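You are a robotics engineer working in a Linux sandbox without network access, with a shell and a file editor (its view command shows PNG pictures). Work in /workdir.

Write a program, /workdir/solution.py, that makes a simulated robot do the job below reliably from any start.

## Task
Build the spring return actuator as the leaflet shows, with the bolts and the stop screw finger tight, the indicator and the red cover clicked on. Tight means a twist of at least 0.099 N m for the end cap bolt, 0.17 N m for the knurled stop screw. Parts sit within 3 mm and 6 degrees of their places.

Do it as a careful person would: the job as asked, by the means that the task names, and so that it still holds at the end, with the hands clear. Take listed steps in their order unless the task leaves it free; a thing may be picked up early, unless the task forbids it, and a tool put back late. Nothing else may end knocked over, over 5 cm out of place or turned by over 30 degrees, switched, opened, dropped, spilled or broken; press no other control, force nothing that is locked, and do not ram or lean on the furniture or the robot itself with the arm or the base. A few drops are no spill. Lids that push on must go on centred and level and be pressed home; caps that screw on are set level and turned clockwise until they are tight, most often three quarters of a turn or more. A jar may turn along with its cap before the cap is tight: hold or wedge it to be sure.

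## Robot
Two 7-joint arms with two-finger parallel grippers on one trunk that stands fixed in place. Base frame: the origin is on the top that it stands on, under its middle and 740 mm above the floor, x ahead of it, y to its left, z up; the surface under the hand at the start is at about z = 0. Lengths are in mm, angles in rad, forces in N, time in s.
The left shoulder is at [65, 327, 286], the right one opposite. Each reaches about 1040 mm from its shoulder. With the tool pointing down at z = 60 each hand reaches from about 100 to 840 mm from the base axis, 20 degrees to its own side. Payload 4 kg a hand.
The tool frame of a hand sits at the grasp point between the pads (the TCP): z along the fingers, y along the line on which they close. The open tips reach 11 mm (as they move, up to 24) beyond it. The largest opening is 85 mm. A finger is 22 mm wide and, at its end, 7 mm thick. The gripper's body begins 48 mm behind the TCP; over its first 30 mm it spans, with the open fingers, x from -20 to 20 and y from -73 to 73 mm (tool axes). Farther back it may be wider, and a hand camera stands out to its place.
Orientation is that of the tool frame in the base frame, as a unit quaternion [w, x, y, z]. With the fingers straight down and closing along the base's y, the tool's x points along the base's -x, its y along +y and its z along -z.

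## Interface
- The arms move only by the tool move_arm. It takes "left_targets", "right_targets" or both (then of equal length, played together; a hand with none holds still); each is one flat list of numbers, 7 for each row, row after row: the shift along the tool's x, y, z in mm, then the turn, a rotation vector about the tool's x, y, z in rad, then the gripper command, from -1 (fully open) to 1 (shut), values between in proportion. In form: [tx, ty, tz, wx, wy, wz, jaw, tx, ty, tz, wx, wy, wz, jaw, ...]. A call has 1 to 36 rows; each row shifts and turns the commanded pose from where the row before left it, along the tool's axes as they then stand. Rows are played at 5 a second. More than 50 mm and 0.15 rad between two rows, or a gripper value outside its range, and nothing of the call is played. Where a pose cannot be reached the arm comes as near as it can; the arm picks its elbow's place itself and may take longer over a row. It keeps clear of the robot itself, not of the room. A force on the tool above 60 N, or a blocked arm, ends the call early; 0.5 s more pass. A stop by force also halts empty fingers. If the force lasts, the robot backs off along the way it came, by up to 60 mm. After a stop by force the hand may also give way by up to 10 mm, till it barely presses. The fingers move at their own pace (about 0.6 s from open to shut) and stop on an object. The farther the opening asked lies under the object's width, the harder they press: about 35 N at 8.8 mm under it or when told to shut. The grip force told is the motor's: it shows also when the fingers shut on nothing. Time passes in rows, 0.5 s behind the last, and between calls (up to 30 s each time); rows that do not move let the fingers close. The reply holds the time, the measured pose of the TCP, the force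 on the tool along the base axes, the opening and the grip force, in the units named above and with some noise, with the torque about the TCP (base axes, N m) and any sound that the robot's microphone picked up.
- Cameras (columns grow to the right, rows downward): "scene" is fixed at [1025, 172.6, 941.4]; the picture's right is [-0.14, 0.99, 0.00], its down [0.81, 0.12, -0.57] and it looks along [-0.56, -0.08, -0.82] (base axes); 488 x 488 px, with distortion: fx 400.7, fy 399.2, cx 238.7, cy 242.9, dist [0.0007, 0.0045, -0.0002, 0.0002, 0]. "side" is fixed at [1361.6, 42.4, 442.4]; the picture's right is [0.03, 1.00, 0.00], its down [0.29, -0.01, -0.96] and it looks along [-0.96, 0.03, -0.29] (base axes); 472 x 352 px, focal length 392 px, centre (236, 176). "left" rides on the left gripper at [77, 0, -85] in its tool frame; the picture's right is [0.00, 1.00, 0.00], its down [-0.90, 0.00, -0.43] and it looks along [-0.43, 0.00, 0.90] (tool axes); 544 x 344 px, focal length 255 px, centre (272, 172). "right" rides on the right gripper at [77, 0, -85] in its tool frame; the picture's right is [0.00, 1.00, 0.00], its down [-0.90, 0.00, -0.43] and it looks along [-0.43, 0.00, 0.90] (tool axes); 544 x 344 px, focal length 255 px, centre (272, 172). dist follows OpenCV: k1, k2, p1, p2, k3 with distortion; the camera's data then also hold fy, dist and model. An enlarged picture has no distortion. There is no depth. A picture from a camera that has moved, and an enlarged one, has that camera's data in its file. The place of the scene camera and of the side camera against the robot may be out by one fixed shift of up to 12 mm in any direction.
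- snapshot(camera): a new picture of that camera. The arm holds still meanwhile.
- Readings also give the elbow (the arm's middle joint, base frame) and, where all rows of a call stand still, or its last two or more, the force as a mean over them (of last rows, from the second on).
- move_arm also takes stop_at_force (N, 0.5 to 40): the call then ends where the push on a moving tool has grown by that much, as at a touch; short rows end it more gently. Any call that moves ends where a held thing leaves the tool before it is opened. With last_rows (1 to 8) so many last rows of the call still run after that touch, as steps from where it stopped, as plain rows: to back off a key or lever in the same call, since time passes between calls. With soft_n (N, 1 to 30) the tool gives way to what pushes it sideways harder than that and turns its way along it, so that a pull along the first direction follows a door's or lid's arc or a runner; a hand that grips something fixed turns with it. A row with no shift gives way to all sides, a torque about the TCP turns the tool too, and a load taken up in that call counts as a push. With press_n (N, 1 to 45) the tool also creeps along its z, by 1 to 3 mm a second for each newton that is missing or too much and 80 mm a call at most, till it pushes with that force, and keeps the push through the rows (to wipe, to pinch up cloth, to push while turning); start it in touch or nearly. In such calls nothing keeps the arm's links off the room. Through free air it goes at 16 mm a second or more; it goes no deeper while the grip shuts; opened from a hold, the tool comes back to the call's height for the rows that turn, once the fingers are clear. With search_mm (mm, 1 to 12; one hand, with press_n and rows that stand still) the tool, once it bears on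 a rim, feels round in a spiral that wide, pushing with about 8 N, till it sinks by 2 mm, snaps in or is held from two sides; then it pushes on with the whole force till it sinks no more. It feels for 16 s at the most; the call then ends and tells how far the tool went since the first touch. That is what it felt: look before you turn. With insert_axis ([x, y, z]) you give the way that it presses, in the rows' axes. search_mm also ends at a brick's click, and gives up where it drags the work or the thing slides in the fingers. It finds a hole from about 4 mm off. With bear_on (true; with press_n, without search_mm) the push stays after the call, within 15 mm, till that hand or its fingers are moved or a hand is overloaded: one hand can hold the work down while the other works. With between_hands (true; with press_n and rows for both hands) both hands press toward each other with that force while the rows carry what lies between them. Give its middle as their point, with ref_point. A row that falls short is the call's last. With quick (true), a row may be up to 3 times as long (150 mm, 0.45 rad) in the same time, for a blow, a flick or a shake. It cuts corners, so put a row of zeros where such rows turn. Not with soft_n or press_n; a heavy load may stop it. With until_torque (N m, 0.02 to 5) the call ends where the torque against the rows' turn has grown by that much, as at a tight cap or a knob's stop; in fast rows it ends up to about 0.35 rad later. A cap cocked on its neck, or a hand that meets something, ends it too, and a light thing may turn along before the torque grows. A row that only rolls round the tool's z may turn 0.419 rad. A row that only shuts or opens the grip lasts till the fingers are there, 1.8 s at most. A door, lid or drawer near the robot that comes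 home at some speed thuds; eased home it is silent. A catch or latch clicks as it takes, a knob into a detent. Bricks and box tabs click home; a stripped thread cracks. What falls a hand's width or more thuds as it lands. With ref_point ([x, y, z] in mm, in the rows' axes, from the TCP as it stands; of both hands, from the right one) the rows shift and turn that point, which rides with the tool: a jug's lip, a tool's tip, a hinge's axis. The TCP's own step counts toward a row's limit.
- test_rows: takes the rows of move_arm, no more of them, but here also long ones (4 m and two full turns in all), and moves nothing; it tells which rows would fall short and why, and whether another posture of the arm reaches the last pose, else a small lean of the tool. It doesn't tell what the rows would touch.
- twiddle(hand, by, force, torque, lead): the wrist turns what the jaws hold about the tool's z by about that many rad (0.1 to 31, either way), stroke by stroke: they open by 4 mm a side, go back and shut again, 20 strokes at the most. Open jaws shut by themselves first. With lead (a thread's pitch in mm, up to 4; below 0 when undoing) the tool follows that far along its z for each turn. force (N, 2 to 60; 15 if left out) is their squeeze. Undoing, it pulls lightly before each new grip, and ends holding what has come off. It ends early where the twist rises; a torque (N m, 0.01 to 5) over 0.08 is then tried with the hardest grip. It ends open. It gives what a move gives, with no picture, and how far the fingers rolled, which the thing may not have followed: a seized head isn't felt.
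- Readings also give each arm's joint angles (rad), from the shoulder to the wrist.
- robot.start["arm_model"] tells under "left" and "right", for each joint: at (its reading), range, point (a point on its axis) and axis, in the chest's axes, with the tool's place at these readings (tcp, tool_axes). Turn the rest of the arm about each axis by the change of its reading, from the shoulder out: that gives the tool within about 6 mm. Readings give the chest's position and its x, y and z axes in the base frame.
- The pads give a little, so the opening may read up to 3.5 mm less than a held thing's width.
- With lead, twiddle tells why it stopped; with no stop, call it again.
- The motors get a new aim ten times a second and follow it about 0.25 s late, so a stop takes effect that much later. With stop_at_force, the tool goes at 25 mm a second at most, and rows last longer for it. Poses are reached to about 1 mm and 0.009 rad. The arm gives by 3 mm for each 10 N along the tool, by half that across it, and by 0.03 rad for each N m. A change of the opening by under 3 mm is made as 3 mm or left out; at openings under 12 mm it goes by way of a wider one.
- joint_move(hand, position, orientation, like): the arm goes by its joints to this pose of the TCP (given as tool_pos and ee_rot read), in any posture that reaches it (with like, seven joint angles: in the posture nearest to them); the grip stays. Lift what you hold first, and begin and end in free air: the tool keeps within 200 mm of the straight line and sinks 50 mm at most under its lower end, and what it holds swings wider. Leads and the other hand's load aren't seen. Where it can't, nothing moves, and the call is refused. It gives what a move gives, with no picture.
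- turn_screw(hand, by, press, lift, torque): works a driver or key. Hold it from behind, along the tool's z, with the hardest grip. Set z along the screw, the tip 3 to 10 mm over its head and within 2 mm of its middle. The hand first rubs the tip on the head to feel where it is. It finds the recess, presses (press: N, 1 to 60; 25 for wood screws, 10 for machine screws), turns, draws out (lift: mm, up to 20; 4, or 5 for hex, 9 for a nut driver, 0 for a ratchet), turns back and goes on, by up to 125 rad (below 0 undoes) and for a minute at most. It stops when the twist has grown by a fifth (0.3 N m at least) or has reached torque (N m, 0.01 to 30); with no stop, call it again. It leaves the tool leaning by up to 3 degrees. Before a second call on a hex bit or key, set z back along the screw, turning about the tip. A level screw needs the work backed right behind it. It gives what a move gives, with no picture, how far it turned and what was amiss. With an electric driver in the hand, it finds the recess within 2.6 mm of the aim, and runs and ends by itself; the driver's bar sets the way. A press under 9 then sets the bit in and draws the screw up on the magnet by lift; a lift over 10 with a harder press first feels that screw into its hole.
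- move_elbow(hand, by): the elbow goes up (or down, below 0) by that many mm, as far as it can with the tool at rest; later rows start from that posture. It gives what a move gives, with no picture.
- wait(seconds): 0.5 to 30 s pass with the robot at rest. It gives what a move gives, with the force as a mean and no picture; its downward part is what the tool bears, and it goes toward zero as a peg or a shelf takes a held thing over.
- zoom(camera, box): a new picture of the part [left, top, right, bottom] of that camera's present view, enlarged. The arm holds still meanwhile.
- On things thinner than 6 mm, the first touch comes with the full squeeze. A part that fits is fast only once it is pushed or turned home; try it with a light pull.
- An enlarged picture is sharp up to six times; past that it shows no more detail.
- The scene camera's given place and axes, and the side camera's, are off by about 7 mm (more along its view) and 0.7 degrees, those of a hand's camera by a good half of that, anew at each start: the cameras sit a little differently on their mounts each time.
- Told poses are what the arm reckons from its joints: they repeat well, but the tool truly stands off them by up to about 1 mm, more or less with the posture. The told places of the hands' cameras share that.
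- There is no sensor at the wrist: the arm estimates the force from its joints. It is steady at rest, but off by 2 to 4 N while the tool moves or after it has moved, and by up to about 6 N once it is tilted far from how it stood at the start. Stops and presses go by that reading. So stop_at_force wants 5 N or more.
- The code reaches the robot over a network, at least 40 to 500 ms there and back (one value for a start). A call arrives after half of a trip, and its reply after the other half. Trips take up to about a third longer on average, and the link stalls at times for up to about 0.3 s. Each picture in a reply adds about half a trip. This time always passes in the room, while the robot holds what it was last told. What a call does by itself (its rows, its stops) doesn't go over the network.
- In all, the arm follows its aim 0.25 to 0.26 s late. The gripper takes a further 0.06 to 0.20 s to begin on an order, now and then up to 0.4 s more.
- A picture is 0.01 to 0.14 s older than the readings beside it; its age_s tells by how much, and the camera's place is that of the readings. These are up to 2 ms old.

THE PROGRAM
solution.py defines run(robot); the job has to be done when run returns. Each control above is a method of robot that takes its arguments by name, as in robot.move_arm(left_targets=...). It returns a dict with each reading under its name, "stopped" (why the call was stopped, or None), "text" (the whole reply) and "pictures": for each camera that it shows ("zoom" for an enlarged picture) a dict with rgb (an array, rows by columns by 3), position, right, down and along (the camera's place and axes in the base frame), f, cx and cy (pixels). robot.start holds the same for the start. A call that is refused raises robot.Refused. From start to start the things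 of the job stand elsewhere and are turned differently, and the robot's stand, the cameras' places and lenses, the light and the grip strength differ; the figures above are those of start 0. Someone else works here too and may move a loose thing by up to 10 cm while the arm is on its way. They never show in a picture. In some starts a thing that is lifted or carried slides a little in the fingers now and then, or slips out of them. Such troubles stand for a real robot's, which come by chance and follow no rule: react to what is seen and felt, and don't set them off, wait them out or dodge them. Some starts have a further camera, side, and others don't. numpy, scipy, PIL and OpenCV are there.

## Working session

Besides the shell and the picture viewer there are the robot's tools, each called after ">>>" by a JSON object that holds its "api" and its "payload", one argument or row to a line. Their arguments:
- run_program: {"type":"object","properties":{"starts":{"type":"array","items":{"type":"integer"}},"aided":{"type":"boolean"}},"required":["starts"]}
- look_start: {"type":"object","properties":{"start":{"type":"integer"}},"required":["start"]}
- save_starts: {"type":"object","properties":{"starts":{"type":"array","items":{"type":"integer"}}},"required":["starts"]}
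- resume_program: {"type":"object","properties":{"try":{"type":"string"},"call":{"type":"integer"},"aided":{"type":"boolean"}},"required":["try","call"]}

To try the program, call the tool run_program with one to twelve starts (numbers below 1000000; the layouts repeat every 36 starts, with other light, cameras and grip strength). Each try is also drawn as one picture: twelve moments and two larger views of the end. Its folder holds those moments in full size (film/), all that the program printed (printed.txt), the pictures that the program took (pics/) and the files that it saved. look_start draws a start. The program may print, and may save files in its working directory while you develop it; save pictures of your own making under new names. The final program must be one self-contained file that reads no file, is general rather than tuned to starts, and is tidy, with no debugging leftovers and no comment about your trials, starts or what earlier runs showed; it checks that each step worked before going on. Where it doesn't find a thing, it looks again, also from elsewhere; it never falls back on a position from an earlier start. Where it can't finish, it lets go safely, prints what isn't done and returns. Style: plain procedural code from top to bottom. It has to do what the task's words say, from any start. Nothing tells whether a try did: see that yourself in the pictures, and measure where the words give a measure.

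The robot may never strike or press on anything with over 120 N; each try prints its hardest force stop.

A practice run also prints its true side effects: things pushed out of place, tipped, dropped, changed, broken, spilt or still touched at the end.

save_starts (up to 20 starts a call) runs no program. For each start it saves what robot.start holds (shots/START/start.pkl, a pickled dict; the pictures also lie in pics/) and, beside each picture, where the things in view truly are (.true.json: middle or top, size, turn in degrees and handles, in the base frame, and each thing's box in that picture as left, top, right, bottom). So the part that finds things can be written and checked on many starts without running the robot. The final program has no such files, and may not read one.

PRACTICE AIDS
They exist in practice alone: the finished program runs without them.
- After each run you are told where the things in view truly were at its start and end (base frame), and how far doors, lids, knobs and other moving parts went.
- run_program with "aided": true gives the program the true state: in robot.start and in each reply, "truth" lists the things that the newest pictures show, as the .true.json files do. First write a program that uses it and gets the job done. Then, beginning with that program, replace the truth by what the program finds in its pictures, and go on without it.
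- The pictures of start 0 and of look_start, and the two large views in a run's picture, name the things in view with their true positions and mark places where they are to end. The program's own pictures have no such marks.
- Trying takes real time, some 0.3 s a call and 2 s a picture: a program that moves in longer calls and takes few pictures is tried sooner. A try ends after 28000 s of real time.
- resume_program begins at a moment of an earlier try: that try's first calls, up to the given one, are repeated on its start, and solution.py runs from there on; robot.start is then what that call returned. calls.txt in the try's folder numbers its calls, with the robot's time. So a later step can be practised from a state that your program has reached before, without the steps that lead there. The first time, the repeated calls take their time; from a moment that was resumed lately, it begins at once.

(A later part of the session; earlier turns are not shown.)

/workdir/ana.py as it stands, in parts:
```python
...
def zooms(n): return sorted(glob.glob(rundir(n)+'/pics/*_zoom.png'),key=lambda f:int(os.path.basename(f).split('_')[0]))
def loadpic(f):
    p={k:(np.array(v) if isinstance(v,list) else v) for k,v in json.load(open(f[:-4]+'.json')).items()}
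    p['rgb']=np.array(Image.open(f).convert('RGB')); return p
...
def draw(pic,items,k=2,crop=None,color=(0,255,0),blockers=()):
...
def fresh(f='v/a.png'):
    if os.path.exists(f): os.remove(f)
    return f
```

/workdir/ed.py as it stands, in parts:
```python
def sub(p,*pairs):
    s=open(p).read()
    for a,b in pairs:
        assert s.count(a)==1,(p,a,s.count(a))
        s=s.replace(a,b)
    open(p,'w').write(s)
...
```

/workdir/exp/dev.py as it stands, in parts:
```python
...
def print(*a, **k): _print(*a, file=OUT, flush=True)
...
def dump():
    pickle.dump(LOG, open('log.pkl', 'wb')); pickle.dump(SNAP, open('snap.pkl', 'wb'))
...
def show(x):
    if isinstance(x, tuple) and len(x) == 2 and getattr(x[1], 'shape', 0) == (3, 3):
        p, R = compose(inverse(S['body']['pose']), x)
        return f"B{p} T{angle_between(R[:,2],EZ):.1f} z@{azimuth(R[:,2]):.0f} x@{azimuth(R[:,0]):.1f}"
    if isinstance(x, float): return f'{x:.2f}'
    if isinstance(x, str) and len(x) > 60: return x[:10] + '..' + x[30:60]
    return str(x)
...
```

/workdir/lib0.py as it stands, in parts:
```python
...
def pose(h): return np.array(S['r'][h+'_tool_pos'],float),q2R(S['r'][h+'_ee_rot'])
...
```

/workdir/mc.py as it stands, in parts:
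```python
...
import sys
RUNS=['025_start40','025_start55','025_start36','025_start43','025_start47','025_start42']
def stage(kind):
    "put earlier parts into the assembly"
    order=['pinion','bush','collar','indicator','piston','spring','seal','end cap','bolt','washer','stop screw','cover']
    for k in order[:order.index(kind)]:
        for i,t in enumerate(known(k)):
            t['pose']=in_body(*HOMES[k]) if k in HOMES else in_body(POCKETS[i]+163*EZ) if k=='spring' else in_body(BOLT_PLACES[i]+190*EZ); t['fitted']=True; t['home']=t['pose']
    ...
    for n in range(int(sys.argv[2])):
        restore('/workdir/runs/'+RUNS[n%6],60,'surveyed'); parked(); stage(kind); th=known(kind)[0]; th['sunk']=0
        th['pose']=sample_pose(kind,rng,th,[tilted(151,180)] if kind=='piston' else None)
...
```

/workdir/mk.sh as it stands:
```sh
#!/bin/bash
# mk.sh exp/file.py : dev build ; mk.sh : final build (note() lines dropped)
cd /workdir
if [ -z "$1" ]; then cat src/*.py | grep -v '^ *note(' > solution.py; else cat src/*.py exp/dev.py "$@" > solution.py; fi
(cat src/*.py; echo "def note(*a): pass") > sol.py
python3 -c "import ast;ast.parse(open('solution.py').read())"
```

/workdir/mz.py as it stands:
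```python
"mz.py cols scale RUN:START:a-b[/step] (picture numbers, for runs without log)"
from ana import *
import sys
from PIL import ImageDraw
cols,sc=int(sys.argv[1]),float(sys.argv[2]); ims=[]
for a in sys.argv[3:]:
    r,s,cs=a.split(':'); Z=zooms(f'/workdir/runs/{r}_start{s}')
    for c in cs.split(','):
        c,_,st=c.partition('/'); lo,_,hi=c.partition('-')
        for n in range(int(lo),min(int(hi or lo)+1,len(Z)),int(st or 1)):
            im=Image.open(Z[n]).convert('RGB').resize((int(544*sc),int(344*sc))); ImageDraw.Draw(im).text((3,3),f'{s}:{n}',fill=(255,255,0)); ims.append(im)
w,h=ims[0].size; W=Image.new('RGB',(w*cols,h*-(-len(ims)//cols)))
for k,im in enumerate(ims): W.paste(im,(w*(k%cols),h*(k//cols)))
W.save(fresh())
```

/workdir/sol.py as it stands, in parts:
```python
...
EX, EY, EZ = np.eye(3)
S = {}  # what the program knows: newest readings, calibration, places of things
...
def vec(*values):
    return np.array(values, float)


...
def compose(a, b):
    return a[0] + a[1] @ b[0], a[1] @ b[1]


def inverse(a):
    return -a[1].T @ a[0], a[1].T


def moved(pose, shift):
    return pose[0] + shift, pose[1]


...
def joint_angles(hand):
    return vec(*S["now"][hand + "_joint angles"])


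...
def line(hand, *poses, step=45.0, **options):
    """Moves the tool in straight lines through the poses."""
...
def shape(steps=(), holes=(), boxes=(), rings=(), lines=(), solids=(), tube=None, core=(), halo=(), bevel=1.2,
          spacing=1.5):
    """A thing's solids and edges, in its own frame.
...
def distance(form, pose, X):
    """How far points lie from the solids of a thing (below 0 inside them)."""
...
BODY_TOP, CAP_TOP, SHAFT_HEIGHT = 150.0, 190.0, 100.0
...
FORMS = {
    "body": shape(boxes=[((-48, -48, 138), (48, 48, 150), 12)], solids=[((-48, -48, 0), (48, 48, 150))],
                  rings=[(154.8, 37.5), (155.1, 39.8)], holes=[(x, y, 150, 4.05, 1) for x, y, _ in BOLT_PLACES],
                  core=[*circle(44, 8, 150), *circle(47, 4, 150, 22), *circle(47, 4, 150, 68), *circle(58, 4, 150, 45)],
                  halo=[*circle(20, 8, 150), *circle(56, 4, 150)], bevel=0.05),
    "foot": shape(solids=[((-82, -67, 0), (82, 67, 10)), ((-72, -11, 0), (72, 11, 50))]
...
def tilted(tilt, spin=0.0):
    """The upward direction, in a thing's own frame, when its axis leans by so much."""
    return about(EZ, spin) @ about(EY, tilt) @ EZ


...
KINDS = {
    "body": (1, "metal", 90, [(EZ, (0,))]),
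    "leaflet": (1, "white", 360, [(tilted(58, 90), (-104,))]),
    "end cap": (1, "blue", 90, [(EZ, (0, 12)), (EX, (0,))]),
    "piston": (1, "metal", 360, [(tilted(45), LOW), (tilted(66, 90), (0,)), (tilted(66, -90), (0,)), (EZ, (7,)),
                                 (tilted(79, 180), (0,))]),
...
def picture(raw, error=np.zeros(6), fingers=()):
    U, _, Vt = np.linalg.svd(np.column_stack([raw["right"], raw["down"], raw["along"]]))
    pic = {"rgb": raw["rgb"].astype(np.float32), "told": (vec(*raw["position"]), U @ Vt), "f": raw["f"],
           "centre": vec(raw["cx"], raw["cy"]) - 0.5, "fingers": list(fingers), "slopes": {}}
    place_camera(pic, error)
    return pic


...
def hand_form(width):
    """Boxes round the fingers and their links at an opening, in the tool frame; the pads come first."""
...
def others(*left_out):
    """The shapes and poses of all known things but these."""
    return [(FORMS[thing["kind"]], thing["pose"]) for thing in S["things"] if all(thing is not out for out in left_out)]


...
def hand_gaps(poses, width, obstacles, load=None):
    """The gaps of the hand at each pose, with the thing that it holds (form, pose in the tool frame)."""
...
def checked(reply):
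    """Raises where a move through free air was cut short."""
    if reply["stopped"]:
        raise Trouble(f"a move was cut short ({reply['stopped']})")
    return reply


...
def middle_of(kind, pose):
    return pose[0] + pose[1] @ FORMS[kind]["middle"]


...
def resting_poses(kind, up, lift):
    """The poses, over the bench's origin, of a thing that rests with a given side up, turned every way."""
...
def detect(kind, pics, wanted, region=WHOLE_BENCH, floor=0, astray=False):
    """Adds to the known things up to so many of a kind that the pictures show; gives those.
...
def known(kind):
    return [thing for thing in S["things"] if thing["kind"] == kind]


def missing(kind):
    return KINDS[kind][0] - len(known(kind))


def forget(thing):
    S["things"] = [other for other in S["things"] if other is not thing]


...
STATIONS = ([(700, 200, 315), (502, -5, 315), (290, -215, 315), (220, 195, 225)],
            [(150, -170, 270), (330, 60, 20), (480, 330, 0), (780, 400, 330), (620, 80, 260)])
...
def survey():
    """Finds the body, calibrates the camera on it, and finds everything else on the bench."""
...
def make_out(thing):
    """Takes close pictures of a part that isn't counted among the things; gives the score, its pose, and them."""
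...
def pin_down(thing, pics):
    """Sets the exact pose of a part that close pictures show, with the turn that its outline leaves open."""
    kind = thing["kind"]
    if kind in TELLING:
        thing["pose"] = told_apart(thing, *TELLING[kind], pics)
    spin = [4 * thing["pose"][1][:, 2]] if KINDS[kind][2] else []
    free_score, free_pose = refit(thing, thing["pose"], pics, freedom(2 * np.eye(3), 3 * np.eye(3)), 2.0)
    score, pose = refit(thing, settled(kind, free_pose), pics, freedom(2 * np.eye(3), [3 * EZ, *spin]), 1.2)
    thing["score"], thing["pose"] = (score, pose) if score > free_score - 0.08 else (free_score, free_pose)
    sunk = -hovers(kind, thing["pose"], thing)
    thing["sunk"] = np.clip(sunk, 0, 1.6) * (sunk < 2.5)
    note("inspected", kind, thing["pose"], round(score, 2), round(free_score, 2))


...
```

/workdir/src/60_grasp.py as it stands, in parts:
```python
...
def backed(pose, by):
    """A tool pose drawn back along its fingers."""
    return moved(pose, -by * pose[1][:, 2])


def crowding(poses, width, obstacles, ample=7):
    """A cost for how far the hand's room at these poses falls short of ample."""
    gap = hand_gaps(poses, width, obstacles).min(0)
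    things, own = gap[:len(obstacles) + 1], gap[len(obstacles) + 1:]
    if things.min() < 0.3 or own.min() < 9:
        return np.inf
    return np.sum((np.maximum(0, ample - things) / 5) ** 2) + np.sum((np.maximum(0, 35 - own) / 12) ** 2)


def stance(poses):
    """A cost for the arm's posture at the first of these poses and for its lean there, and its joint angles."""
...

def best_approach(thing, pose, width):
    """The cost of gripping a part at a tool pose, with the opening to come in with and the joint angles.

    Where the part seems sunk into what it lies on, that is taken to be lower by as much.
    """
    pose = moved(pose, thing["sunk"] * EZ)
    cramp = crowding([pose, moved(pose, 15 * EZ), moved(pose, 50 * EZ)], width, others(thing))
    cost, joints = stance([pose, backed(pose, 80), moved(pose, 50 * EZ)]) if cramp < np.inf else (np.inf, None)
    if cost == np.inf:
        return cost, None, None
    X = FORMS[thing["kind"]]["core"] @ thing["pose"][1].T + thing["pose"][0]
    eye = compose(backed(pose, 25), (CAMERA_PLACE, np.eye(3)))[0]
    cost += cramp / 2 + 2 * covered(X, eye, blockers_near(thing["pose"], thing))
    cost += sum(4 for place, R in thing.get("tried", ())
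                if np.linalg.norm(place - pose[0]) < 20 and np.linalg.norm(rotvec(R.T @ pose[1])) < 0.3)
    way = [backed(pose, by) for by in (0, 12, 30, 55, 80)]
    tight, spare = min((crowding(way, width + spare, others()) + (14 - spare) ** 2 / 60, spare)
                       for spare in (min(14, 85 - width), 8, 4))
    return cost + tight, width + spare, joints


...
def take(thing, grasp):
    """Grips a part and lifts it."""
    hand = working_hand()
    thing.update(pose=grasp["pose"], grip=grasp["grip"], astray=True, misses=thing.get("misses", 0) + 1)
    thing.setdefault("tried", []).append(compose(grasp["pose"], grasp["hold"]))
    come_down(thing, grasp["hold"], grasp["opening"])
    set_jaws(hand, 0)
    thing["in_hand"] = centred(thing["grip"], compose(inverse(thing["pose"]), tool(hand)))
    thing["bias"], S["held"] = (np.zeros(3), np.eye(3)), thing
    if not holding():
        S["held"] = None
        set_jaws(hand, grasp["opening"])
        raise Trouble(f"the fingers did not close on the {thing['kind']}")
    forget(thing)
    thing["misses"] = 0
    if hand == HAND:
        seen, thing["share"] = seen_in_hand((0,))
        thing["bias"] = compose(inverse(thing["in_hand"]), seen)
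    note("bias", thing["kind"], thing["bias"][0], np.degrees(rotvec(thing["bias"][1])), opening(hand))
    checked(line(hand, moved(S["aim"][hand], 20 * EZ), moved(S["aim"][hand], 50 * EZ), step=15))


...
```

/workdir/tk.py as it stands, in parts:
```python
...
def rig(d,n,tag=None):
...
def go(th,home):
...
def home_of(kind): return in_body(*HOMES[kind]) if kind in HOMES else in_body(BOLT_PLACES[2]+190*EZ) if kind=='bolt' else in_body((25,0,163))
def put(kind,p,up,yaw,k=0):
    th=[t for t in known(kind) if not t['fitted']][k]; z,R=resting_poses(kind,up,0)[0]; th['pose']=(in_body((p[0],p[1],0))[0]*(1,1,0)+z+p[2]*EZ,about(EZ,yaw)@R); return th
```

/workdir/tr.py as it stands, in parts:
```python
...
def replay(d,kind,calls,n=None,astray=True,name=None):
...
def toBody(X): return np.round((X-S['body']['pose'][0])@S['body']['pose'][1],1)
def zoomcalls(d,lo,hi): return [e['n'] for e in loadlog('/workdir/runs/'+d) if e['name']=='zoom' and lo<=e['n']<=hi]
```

```bash
cd /workdir && cat > t_a.py <<'EOF'
from tk import *
import traceback
def case(f):
    try: f()
    except Exception: traceback.print_exc()
def c27():
    rig('025_start40',60,'surveyed'); stage('spring'); th=put('spring',(14,-75,0),EZ,0); print('start 27'); go(th,home_of('spring'))
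def seal():
    rig('025_start43',685,'inspected'); go(known('seal')[0],home_of('seal'))
def spr42():
    rig('025_start42',448,'inspected'); th=min(known('spring'),key=lambda t:toBody(t['pose'][0])[0]); go(th,home_of('spring'))
def washer36():
    rig('025_start36',807,'inspected'); th=put('washer',(81,-36,10),EZ,0); go(th,home_of('washer'))
for f in (c27,seal,spr42,washer36): case(f)
EOF
cat > t_b.py <<'EOF'
from tk import *
import traceback
def again(d,kind,n):
    th,P=replay(d,kind,zoomcalls(d,n-8,n)[-2:],n); pose=th['pose']
    rig(d,n); c=[t for t in known(kind) if not t['fitted']]; th=min(c,key=lambda t:np.linalg.norm(t['pose'][0]-pose[0])); th['pose']=pose
    go(th,home_of(kind))
for a in (('025_start39','piston',304),('025_start40','cover',1073),('025_start38','bolt',740),('025_start43','bolt',1065),('025_start43','bolt',1089)):
    try: again(*a)
    except Exception: traceback.print_exc()
EOF
export OMP_NUM_THREADS=1; (timeout 400 python3 t_a.py > v/ta.txt 2>&1 &) ; timeout 400 python3 t_b.py; cat v/ta.txt
```

```text
025_start39 piston [302, 304] score 0.77 B[-300.  120.   17.] up[-0.47  0.01 -0.88] z@25 26s
      told apart 0.51 2
      inspected piston B[-300.  120.   17.] up[-0.47  0.01 -0.88] z@25 T152.1 0.77 0.77
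      mid [-310.5  114.6   38.7] truth [('actuator piston', [-310.8, 114.6, 39.8], 152)]
025_start40 cover [1070, 1073] score 0.94 B[-52.  99.   1.] up[0. 0. 1.] z@-178 8s
      told apart 0.4 2
      inspected cover B[-53.  99.  15.] up[-0.  0. -1.] z@24 T180.0 0.92 0.9
      mid [-52.5  98.7   7.7] truth None
cover B[-53.  99.  15.] up[-0.  0. -1.] z@24
      grasp cover None
      set up cover left (150, 2.5, 1.5, 180, 180, 28) B[  37. -128.   14.] up[-1.  0. -0.] z@165 T90.0 9.613153269954125
      bias cover [0. 0. 0.] [0. 0. 0.] 0.0
      grasp cover None
      set up cover left (110, 2.5, 4, 0, 0, 28) B[-150.    9.   14.] up[1. 0. 0.] z@75 T90.0 0.9906879470184468
      bias cover [0. 0. 0.] [0. 0. 0.] 0.0
      grasp cover ((80, 5, 1.5, 0, 0, 28), np.float64(8.3), 42)
      bias cover [0. 0. 0.] [0. 0. 0.] 0.0
   INSERT 22s cpu, robot 64s
025_start38 bolt [738, 740] score 0.67 B[ 37. -86.   9.] up[ 0.98  0.06 -0.21] z@-119 8s
      inspected bolt B[ 37. -86.   9.] up[ 0.98  0.07 -0.21] z@-119 T101.9 0.69 0.69
      mid [ 46.6 -68.9  13.1] truth [('end cap bolt', [-35.0, 36.1, 177.0], 0), ('end cap bolt', [47.6, -69.3, 13.0], 103)]
bolt B[ 37. -86.   9.] up[ 0.98  0.07 -0.21] z@-119
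      grasp bolt ((60, 0, -8, 180, 0, 13), np.float64(13.9), 27)
      bias bolt [0. 0. 0.] [0. 0. 0.] 0.0
   INSERT 1s cpu, robot 10s
025_start43 bolt [1062, 1065] score 0.66 B[ 92. -59.   6.] up[ 1.   -0.04  0.05] z@66 8s
      inspected bolt B[ 92. -59.   6.] up[ 1.   -0.05  0.05] z@66 T87.0 0.66 0.65
      mid [ 83.7 -77.4   4.5] truth [('end cap bolt', [-15.3, 51.5, 193.1], 83), ('end cap bolt', [82.7, -78.1, 5.1], 87)]
bolt B[ 92. -59.   6.] up[ 1.   -0.05  0.05] z@66
      grasp bolt None
      drag bolt left B[ 96. -55.  39.] up[-0.5   0.   -0.87] z@120 T150.0 [ 35.   -60.62   0.  ]
      grasp bolt ((80, 2.5, -4.5, 0, 0, 13), np.float64(11.9), 27)
      bias bolt [0. 0. 0.] [0. 0. 0.] 0.0
   INSERT 34s cpu, robot 36s
025_start43 bolt [1086, 1089] score 0.58 B[195.  59.  28.] up[0.99 0.09 0.09] z@177 4s
      inspected bolt B[195.  61.  27.] up[0.99 0.12 0.05] z@175 T87.0 0.59 0.66
      mid [214.8  58.7  25.9] truth [('end cap bolt', [-15.3, 51.5, 193.1], 83), ('end cap bolt', [82.7, -78.1, 5.1], 87)]
bolt B[195.  61.  27.] up[0.99 0.12 0.05] z@175
      grasp bolt ((80, 2.5, -4.5, 0, 0, 13), np.float64(11.8), 27)
      bias bolt [0. 0. 0.] [0. 0. 0.] 0.0
   INSERT 2s cpu, robot 11s
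start 27
spring B[ 14. -75.  19.] up[0. 0. 1.] z@0
Traceback (most recent call last):
  File "/workdir/t_b.py", line 8, in <module>
    try: again(*a)
         ~~~~~^^^^
  File "/workdir/t_b.py", line 5, in again
    rig(d,n); c=[t for t in known(kind) if not t['fitted']]; th=min(c,key=lambda t:np.linalg.norm(t['pose'][0]-pose[0])); th['pose']=pose
                                                                ~~~^^^^^^^^^^^^^^^^^^^^^^^^^^^^^^^^^^^^^^^^^^^^^^^^^^^^^
ValueError: min() iterable argument is empty
```

```bash
cd /workdir && sleep 30; cat v/ta.txt; ps aux | grep t_a | head -3; grep -n "piston" runs/025_start39/notes.txt | cut -c1-150 | head -20
```

```text
start 27
spring B[ 14. -75.  19.] up[0. 0. 1.] z@0
Traceback (most recent call last):
  File "/workdir/t_a.py", line 4, in case
    try: f()
         ~^^
  File "/workdir/t_a.py", line 7, in c27
    rig('025_start40',60,'surveyed'); stage('spring'); th=put('spring',(14,-75,0),EZ,0); print('start 27'); go(th,home_of('spring'))
                                                                                                            ~~^^^^^^^^^^^^^^^^^^^^^^
  File "/workdir/tk.py", line 21, in go
    if sol.fetch(th,home): return True
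       ~~~~~~~~~^^^^^^^^^
  File "/workdir/sol.py", line 2144, in fetch
    set_up(thing, goals, home[1][:, 2])
    ~~~~~~^^^^^^^^^^^^^^^^^^^^^^^^^^^^^
  File "/workdir/sol.py", line 1916, in set_up
    or drag(thing) or by_helper(drag, thing)):
       ~~~~^^^^^^^
  File "/workdir/sol.py", line 1887, in drag
    line(hand, backed(S["aim"][hand], 40), step=15)
    ~~~~^^^^^^^^^^^^^^^^^^^^^^^^^^^^^^^^^^^^^^^^^^^
  File "/workdir/sol.py", line 212, in line
    return play(hand, rows, **options)
  File "/workdir/sol.py", line 196, in play
    reply = call("move_arm", **{hand + "_targets": flat}, **options)
  File "/workdir/sol.py", line 157, in call
    reply = getattr(S["robot"], name)(**arguments)
  File "/workdir/fake.py", line 16, in move_arm
    q=m.nearest_posture(h,P,m.joint_angles(h)); assert q is not None,P
                                                       ^^^^^^^^^^^^^
AssertionError: (array([463.11,   7.61,  90.69]), array([[ 0.68, -0.26, -0.68],
       [-0.18, -0.97,  0.18],
       [-0.71, -0.  , -0.71]]))
      grasp spring None
      set up spring left (0, 0, 8, 0, 225, 15.6) B[  37. -128.   19.] up[0. 0. 1.] z@0 T0.0 0.2185795210464011
      bias spring [0. 0. 0.] [0. 0. 0.] 0.0
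      grasp spring None
      drag spring left B[ 19. -83.  63.] up[-0.71  0.   -0.71] z@120 T135.0 [ -0. -70.   0.]
seal B[-175.   80.    2.] up[ 0. -0.  1.] z@105
      grasp seal None
      set up seal left (0, 0, -1.4, 0, 180, 4.6) B[-300.   21.   17.] up[0. 0. 1.] z@0 T0.0 5.623076860930997
      bias seal [0. 0. 0.] [0. 0. 0.] 0.0
      grasp seal ((15, 0, -2.8, 180, 180, 4.6), np.float64(5.7), 18.6)
      bias seal [0. 0. 0.] [0. 0. 0.] 0.0
   INSERT 4s cpu, robot 35s
spring B[-457.  -84.    7.] up[ 1. -0.  0.] z@-63
      grasp spring None
      set up spring left (90, 1.5, 0, 0, 30, 38) B[  78. -127.    8.] up[0.87 0.5  0.  ] z@15 T90.0 7.911579148351239
      bias spring [0. 0. 0.] [0. 0. 0.] 0.0
      grasp spring ((80, 2.5, -4, 0, 0, 15.6), np.float64(8.6), 29.6)
      bias spring [0. 0. 0.] [0. 0. 0.] 0.0
   INSERT 10s cpu, robot 39s
washer B[ 81. -36.  12.] up[0. 0. 1.] z@0
      grasp washer ((50, 8, -2.8, 180, 30, 20.6), np.float64(13.3), 24.6)
   TROUBLE the fingers met something on their way to the washer 6s
agent    12580  0.0  0.0   4320  2588 ?        S    16:05   0:00 grep t_a
2:body [0, 0, 0]; foot [0, 0, 0]; leaflet [273, 230, 129]; end cap [-143, -20, 0]; piston [-54, 197, 36]; tray [238, -135, 0]; rack [240, 55, 0]; spri
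32:[233 t=409] inspected piston B[-54.44 197.13  35.54] T44.9 z@-162 x@18.3 0.75 0.76
33:[233 t=409] grasp piston ((20, 2.5, 2, 0, 330, 16), np.float64(4.7), 30)
34:[236 t=421] hover piston [-0.05  0.31  0.  ] 0.78 0.75
35:[238 t=422] hover piston [-0.11 -0.    0.  ] 0.82 0.75
36:[241 t=426] bias piston [ 0.7  -0.41  0.95] [-0.12 -0.21 -0.49] 15.90
37:[243 t=429] DROP piston rise 0 B[-54.34 197.65 134.95] T44.9 z@-162 x@18.1
39:[252 t=444] not there piston B[-68.43 208.63  72.93] T1.0 z@-95 x@-15.5 0.02
40:[270 t=468] looked for piston 0 None []
41:[276 t=499] looked for piston 150.00 None []
42:[300 t=528] looked for piston 0 B[-309.27  109.97   36.18] T40.2 z@-149 x@30.1 []
43:[304 t=550] not there piston B[-311.25  113.64   37.32] T40.4 z@-143 x@33.9 0.21
44:[322 t=572] looked for piston 0 None []
45:[328 t=604] looked for piston 150.00 None []
46:[352 t=633] looked for piston 0 B[-308.18  107.31   36.91] T47.4 z@-120 x@55.4 []
47:[356 t=656] not there piston B[-313.1    88.7    41.35] T76.1 z@87 x@85.9 0.24
48:[374 t=677] looked for piston 0 None []
49:[380 t=707] looked for piston 150.00 None []
50:[404 t=737] looked for piston 0 B[-309.52  109.41   36.06] T41.8 z@-142 x@37.4 []
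51:[408 t=760] not there piston B[-309.85  113.64   36.12] T38.4 z@-130 x@51.5 0.21
```

```bash
cd /workdir && cat ed.py && python3 - <<'EOF'
from ed import *
sub('src/60_grasp.py',
('''def best_approach(thing, pose, width):
    """The cost of gripping a part at a tool pose, with the opening to come in with and the joint angles.

    Where the part seems sunk into what it lies on, that is taken to be lower by as much.
    """
    pose = moved(pose, thing["sunk"] * EZ)
    cramp = crowding([pose, moved(pose, 15 * EZ), moved(pose, 50 * EZ)], width, others(thing))
    cost, joints = stance([pose, backed(pose, 80), moved(pose, 50 * EZ)]) if cramp < np.inf else (np.inf, None)
    if cost == np.inf:
''','''def lifting(pose, overhung):
    """The tool poses by which a gripped part is lifted: straight up, or drawn out from under something."""
    if overhung:
        return [moved(pose, 10 * EZ), *(backed(moved(pose, 10 * EZ), by) for by in (25, 50, 75))]
    return [moved(pose, 15 * EZ), moved(pose, 50 * EZ)]


def overhung(thing):
    """Whether a part lies under, or nearly under, one that sticks out of the body."""
    X = FORMS[thing["kind"]]["corners"] @ thing["pose"][1].T + thing["pose"][0]
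    return X[:, 2].max() < 70 and any(
        distance(FORMS[other["kind"]], other["pose"], X * (1, 1, 0) + SHAFT_HEIGHT * EZ).min() < 15
        for other in S["things"] if other.get("fitted") and abs(other["pose"][1][2, 2]) < 0.5)


def best_approach(thing, pose, width):
    """The cost of gripping a part at a tool pose, with the opening to come in with and the joint angles.

    Where the part seems sunk into what it lies on, that is taken to be lower by as much.
    """
    pose = moved(pose, thing["sunk"] * EZ)
    way_up = lifting(pose, overhung(thing))
    cramp = crowding([pose, *way_up], width, others(thing))
    cost, joints = stance([pose, backed(pose, 80), way_up[-1]]) if cramp < np.inf else (np.inf, None)
    if cost == np.inf:
'''),
('''    checked(line(hand, moved(S["aim"][hand], 20 * EZ), moved(S["aim"][hand], 50 * EZ), step=15))
''','''    checked(line(hand, *lifting(S["aim"][hand], overhung(thing)), step=18))
'''),
('def lifting(pose, overhung):','def lifting(pose, from_under):'),('    if overhung:\n','    if from_under:\n'))
sub('fake.py',("assert q is not None,P","q=m.joint_angles(h) if q is None else q"))
EOF
./mk.sh /dev/null; cat > t_a.py <<'EOF'
from tk import *
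import traceback
for st in ('025_start40','025_start42','025_start36','025_start39'):
  for p in ((14,-75,0),(-10,-80,0)):
    rig(st,60,'surveyed'); stage('spring'); th=put('spring',p,EZ,0); print(st,[toBody(t['pose'][0]).round().tolist() for t in known('spring')]); go(th,home_of('spring'))
EOF
cat > t_b.py <<'EOF'
from tk import *
import traceback
d='025_start39'
th,P=replay(d,'piston',[302,304],304); pose=th['pose']
rig(d,304); S['things']=[t for t in S['things'] if t['kind']!='piston']+[{'kind':'piston','pose':pose,'fitted':False,'astray':False}]
go(S['things'][-1],home_of('piston'))
rig('025_start40',60,'surveyed'); stage('piston'); th=put('piston',(0,-100,0),tilted(151,180),20); go(th,home_of('piston'))
EOF
export OMP_NUM_THREADS=1; (timeout 400 python3 t_a.py > v/ta.txt 2>&1 &) ; timeout 400 python3 t_b.py; cat v/ta.txt
```

```text
def sub(p,*pairs):
    s=open(p).read()
    for a,b in pairs:
        assert s.count(a)==1,(p,a,s.count(a))
        s=s.replace(a,b)
    open(p,'w').write(s)
def between(p,a,b):
    s=open(p).read(); i=s.index(a); return s[i:s.index(b,i)] if b else s[i:]
025_start39 piston [302, 304] score 0.77 B[-300.  120.   17.] up[-0.47  0.01 -0.88] z@25 25s
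      told apart 0.51 2
      inspected piston B[-300.  120.   17.] up[-0.47  0.01 -0.88] z@25 T152.1 0.77 0.77
      mid [-310.5  114.6   38.7] truth [('actuator piston', [-310.8, 114.6, 39.8], 152)]
piston B[-300.  120.   17.] up[-0.47  0.01 -0.88] z@25
      grasp piston None
      set up piston left (110, 5, -22, 180, 210, 74.2) B[ -85. -123.   39.] up[-0.98  0.    0.19] z@15 T79.0 10.28364611405033
      bias piston [0. 0. 0.] [0. 0. 0.] 0.0
      grasp piston ((60, 5, 2, 0, 195, 16), np.float64(6.2), 30)
      bias piston [0. 0. 0.] [0. 0. 0.] 0.0
   INSERT 7s cpu, robot 42s
piston B[   0. -100.   18.] up[-0.48  0.   -0.87] z@-25
      grasp piston None
      set up piston left (110, 2.5, -14, 0, 195, 74.2) B[120. -10.  39.] up[-0.98  0.    0.19] z@105 T79.0 4.006210736828066
      bias piston [0. 0. 0.] [0. 0. 0.] 0.0
      grasp piston ((70, 5, 2, 0, 195, 16), np.float64(6.7), 30)
      bias piston [0. 0. 0.] [0. 0. 0.] 0.0
   INSERT 3s cpu, robot 42s
025_start40 [[14.0, -75.0, 19.0], [-448.0, -21.0, 19.0], [-53.0, -114.0, 19.0], [-145.0, 48.0, 19.0], [94.0, -205.0, 19.0], [-45.0, -185.0, 19.0]]
spring B[ 14. -75.  19.] up[0. 0. 1.] z@0
      grasp spring ((30, 0, 2, 0, 300, 15.6), np.float64(3.6), 29.6)
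      bias spring [0. 0. 0.] [0. 0. 0.] 0.0
   INSERT 11s cpu, robot 10s
025_start40 [[-10.0, -80.0, 19.0], [-448.0, -21.0, 19.0], [-53.0, -114.0, 19.0], [-145.0, 48.0, 19.0], [94.0, -205.0, 19.0], [-45.0, -185.0, 19.0]]
spring B[-10. -80.  19.] up[0. 0. 1.] z@0
      grasp spring ((30, 0, 2, 0, 240, 15.6), np.float64(2.1), 29.6)
      bias spring [0. 0. 0.] [0. 0. 0.] 0.0
   INSERT 11s cpu, robot 10s
025_start42 [[14.0, -75.0, 19.0], [-386.0, 24.0, 19.0], [-132.0, 61.0, 19.0], [-473.0, -55.0, 19.0], [-426.0, 38.0, 19.0], [-175.0, -229.0, 19.0]]
spring B[ 14. -75.  19.] up[0. 0. 1.] z@0
      grasp spring ((30, 0, 2, 0, 300, 15.6), np.float64(3.6), 29.6)
      bias spring [0. 0. 0.] [0. 0. 0.] 0.0
   INSERT 11s cpu, robot 10s
025_start42 [[-10.0, -80.0, 19.0], [-386.0, 24.0, 19.0], [-132.0, 61.0, 19.0], [-473.0, -55.0, 19.0], [-426.0, 38.0, 19.0], [-175.0, -229.0, 19.0]]
spring B[-10. -80.  19.] up[0. 0. 1.] z@0
```

```bash
cd /workdir && python3 - <<'EOF'
from ed import *
sub('src/60_grasp.py',
('''def crowding(poses, width, obstacles, ample=7):
    """A cost for how far the hand's room at these poses falls short of ample."""
    gap = hand_gaps(poses, width, obstacles).min(0)
''','''def crowding(poses, width, obstacles, ample=7, load=None):
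    """A cost for how far the hand's room at these poses falls short of ample."""
    gap = hand_gaps(poses, width, obstacles, load).min(0)
'''),
('''    pose = moved(pose, thing["sunk"] * EZ)
    way_up = lifting(pose, overhung(thing))
    cramp = crowding([pose, *way_up], width, others(thing))
''','''    pose, from_under = moved(pose, thing["sunk"] * EZ), overhung(thing)
    way_up, load = lifting(pose, from_under), (FORMS[thing["kind"]], compose(inverse(pose), thing["pose"]))
    cramp = crowding([pose, *way_up], width, others(thing))
    if from_under and cramp < np.inf:
        cramp += crowding(way_up[1:], width, others(thing), 10, load)
'''),
('for by in (25, 50, 75))]','for by in (15, 30, 45, 60, 80))]'))
EOF
./mk.sh /dev/null; cat > t_a.py <<'EOF'
from tk import *
for st in ('025_start40','025_start36'):
  for p in ((14,-75,0),(-10,-80,0),(25,-95,0),(0,-58,10)):
    rig(st,60,'surveyed'); stage('spring'); th=put('spring',p,EZ,0); go(th,home_of('spring'))
EOF
cat > t_b.py <<'EOF'
from tk import *
import re
Z=zooms('/workdir/runs/026_start28'); print(len(Z))
print(open('runs/026_start28/calls.txt').read()[:600])
EOF
export OMP_NUM_THREADS=1; (timeout 400 python3 t_a.py > v/ta.txt 2>&1 &) ; timeout 400 python3 t_b.py; python3 mz.py 3 0.7 026:28:134-139; cat runs/026_start28/printed.txt; sleep 45; cat v/ta.txt
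```

```text
196
1 9.2 s joint_move
2 19.9 s joint_move
3 20.0 s zoom
4 20.2 s zoom
5 20.3 s zoom
6 20.5 s zoom
7 20.7 s zoom
8 23.1 s joint_move
9 23.2 s zoom
10 23.4 s zoom
11 23.6 s zoom
12 23.8 s zoom
13 24.0 s zoom
14 26.6 s joint_move
15 26.7 s zoom
16 26.9 s zoom
17 27.1 s zoom
18 27.3 s zoom
19 27.5 s zoom
20 35.4 s joint_move
21 35.5 s zoom
22 35.7 s zoom
23 35.9 s zoom
24 36.1 s zoom
25 36.3 s zoom
26 40.3 s joint_move
27 40.5 s zoom
28 42.4 s joint_move
29 42.6 s zoom
30 47.2 s joint_move
31 47.3 s zoom
32 52.8 s joint_move
33 52.9 s zoom
34 58.6 s joint_move
35 58.7 s zoom
36 62.1 s joint_move
37 6
Trying again: a move was cut short (stopped (left hand): the held thing left the tool; the commanded pose is now the measured one).
Trying again: a move was cut short (stopped (left hand): the held thing left the tool; the commanded pose is now the measured one).
Stopped: no seal was found.
Not done: seal, end cap, bolts, washer, stop screw, cover.
spring B[ 14. -75.  19.] up[0. 0. 1.] z@0
      grasp spring ((30, -2, 2, 0, 300, 15.6), np.float64(3.1), 29.6)
      bias spring [0. 0. 0.] [0. 0. 0.] 0.0
   INSERT 17s cpu, robot 10s
spring B[-10. -80.  19.] up[0. 0. 1.] z@0
      grasp spring ((30, 0, 2, 0, 255, 15.6), np.float64(2.5), 29.6)
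      bias spring [0. 0. 0.] [0. 0. 0.] 0.0
   INSERT 15s cpu, robot 10s
spring B[ 25. -95.  19.] up[0. 0. 1.] z@0
      grasp spring ((10, -2, 2, 0, 285, 15.6), np.float64(1.2), 29.6)
      bias spring [0. 0. 0.] [0. 0. 0.] 0.0
   INSERT 3s cpu, robot 9s
spring B[ -0. -58.  29.] up[0. 0. 1.] z@0
      grasp spring ((30, 0, 2, 0, 240, 15.6), np.float64(2.4), 29.6)
      bias spring [0. 0. 0.] [0. 0. 0.] 0.0
   INSERT 13s cpu, robot 9s
Traceback (most recent call last):
  File "/workdir/t_a.py", line 5, in <module>
  File "/workdir/tk.py", line 6, in rig
    d=load(d,n,tag); f=Fake(0,sol); f.now=dict(S['now']); S['robot']=f; S['heard']=''; S['bumped']=[]
  File "/workdir/tr.py", line 12, in load
    d='/workdir/runs/'+d; restore(d,n,tag); parked(); S['parked']='right'; S['held']=None; verbose(); return d
                          ~~~~~~~^^^^^^^^^
  File "/workdir/ana.py", line 66, in restore
    sn=[x for x in pickle.load(open(d+'/snap.pkl','rb')) if x[0]<=n and (tag is None or x[1]==tag)][-1]
       ~~~~~~~~~~~~~~~~~~~~~~~~~~~~~~~~~~~~~~~~~~~~~~~~~~~~~~~~~~~~~~~~~~~~~~~~~~~~~~~~~~~~~~~~~~~~^^^^
IndexError: list index out of range
```

View /workdir/v/a.png

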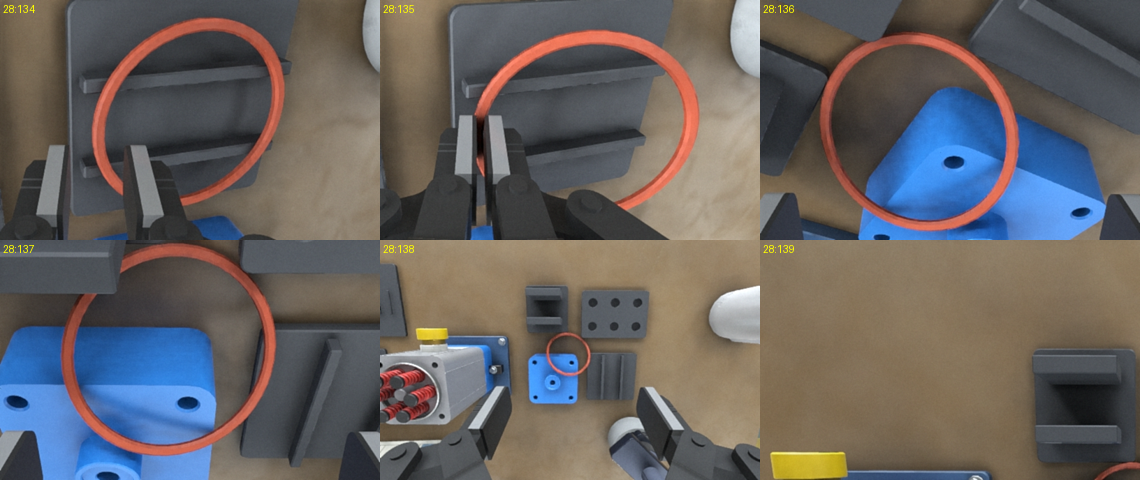

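```bash
cd /workdir && cat > tz.py <<'EOF'
"state from the pictures of a run without log"
from tk import *
def zp(d,k,width=85):
    raw=loadpic(zooms(d)[k]); p=picture(raw,S['camera_error']); T=compose(p['told'],inverse(S['view']['mount'])); p['fingers']=[(hand_form(width),T)]; return p
def zsurvey(d):
    f=f'v/zs_{d}.pkl'; d='/workdir/runs/'+d; load('025_start40',60,'surveyed')
    if os.path.exists(f): S.update(pickle.load(open(f,'rb'))); return d
    S['things']=[]; S['camera_error']=np.zeros(6); S['bench']=0.0; n=[0]
    def nxt(*a): n[0]+=1; return zp(d,n[0]-1)
    keep={k:getattr(sol,k) for k in ('shoot','look','visit','park')}
    sol.shoot=sol.look=nxt; sol.visit=lambda p:True; sol.park=lambda h:None
    sol.STATIONS=sol.STATIONS[:1]; survey()
    for k,v in keep.items(): setattr(sol,k,v)
    pickle.dump({k:S[k] for k in ('things','camera_error','bench','body','gain')},open(f,'wb')); print([k for k in KINDS if missing(k)],S['camera_error'],n)
    return d
def zinspect(d,kind,idx):
    P=[zp(d,k) for k in idx]; X=tri(P,[p['rgb'].shape[1::-1]*np.ones(2)/2 for p in P]); th=[t for t in known(kind) if not t['fitted']][0]
    R=resting_poses(kind,KINDS[kind][3][0][0],0)[0][1]; th['pose']=(X-R@FORMS[kind]['middle'],R); forget(th); th['astray']=True
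    it=iter(P); sol.close_pictures=lambda *a:it
    t=time.time(); score,pose,pics=make_out(th); th['pose']=pose; S['things'].append(th)
    print(kind,f'score {score:.2f}',show(pose),f'{time.time()-t:.0f}s'); pin_down(th,pics); print('  mid (base)',middle_of(kind,th['pose'])); return th
def rerig():
    keep={k:S[k] for k in ('things','camera_error','bench','body','gain')}; rig('025_start40',60,'surveyed'); S.update(keep)
EOF
cat > t_a.py <<'EOF'
from tz import *
d=zsurvey('026_start28'); stage('seal')
th=zinspect(d,'seal',[136,137]); rerig(); go(th,home_of('seal'))
d=zsurvey('026_start28'); stage('seal'); forget(known('seal')[0])
t=time.time(); P=[zp(d,k) for k in range(138,153)]; c=vec(240,-41); print([show(x['pose']) for x in detect('seal',P,1,(c-180,c+180),0,True)],time.time()-t)
EOF
cat > t_b.py <<'EOF'
from tz import *
d=zsurvey('026_start24'); stage('piston')
th=zinspect(d,'piston',[110,111]); rerig(); go(th,home_of('piston'))
EOF
export OMP_NUM_THREADS=1; pkill -f t_a.py; (timeout 400 python3 t_a.py > v/ta.txt 2>&1 &) ; timeout 400 python3 t_b.py; sleep 5; cat v/ta.txt
```

```text
['spring'] [-1.01 -1.4  12.17  0.   -0.    0.  ] [28]
piston score 0.68 B[-14. -96.  17.] up[ 0.01  0.21 -0.98] z@82 39s
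      told apart 0.01 2
      inspected piston B[-14. -96.  17.] up[ 0.18  0.09 -0.98] z@83 T168.1 0.72 0.72
  mid (base) [460.    84.54  41.15]
piston B[-14. -96.  17.] up[ 0.18  0.09 -0.98] z@83
      grasp piston None
      drag piston left B[-16. -98. 114.] up[ 0.26  0.   -0.97] z@-105 T165.0 [67.61 18.12  0.  ]
      grasp piston None
      drag piston left B[  45. -129.  111.] up[ 0.  0. -1.] z@0 T180.0 [-49.5 -49.5   0. ]
      grasp piston None
      drag piston left B[ -25. -129.  111.] up[ 0.  0. -1.] z@0 T180.0 [49.5 49.5  0. ]
      grasp piston None
      drag piston left B[  45. -129.  111.] up[ 0.  0. -1.] z@0 T180.0 [-49.5 -49.5   0. ]
      grasp piston None
      drag piston left B[ -25. -129.  111.] up[ 0.  0. -1.] z@0 T180.0 [49.5 49.5  0. ]
      grasp piston None
      drag piston left B[  45. -129.  111.] up[ 0.  0. -1.] z@0 T180.0 [-49.5 -49.5   0. ]
      grasp piston None
      drag piston left B[ -25. -129.  111.] up[ 0.  0. -1.] z@0 T180.0 [49.5 49.5  0. ]
   LOOP
[] [-2.56  3.32 -0.25 -0.   -0.   -0.01] [28]
seal score 0.94 B[-209.  -33.   25.] up[0.5  0.01 0.87] z@-119 3s
      inspected seal B[-209.  -33.   25.] up[0.5  0.01 0.87] z@-119 T30.1 0.94 0.94
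  mid (base) [239.81 -40.1   22.53]
seal B[-209.  -33.   25.] up[0.5  0.01 0.87] z@-119
      grasp seal ((15, 0, -1.4, 0, 210, 4.6), np.float64(9.4), 18.6)
      bias seal [0. 0. 0.] [0. 0. 0.] 0.0
   INSERT 2s cpu, robot 9s
['B[-209.  -33.   25.] up[ 0.49 -0.11  0.86] z@-118'] 4.3341381549835205
```

```bash
cd /workdir && cat > t_b.py <<'EOF'
from tz import *
d=zsurvey('026_start24'); stage('piston')
th=zinspect(d,'piston',[110,111]); pickle.dump(th,open('v/p24.pkl','wb'))
ims=[draw(zp(d,k),[(FORMS['piston'],th['pose'])],1) for k in (108,109,110,111,112,117)]
W=Image.new('RGB',(544*2,344*3))
for k,im in enumerate(ims): W.paste(im.resize((544,344)),(544*(k%2),344*(k//2)))
W.save(fresh())
EOF
OMP_NUM_THREADS=1 python3 t_b.py
```

```text
piston score 0.68 B[-14. -96.  17.] up[ 0.01  0.21 -0.98] z@82 39s
      told apart 0.01 2
      inspected piston B[-14. -96.  17.] up[ 0.18  0.09 -0.98] z@83 T168.1 0.72 0.72
  mid (base) [460.    84.54  41.15]
```

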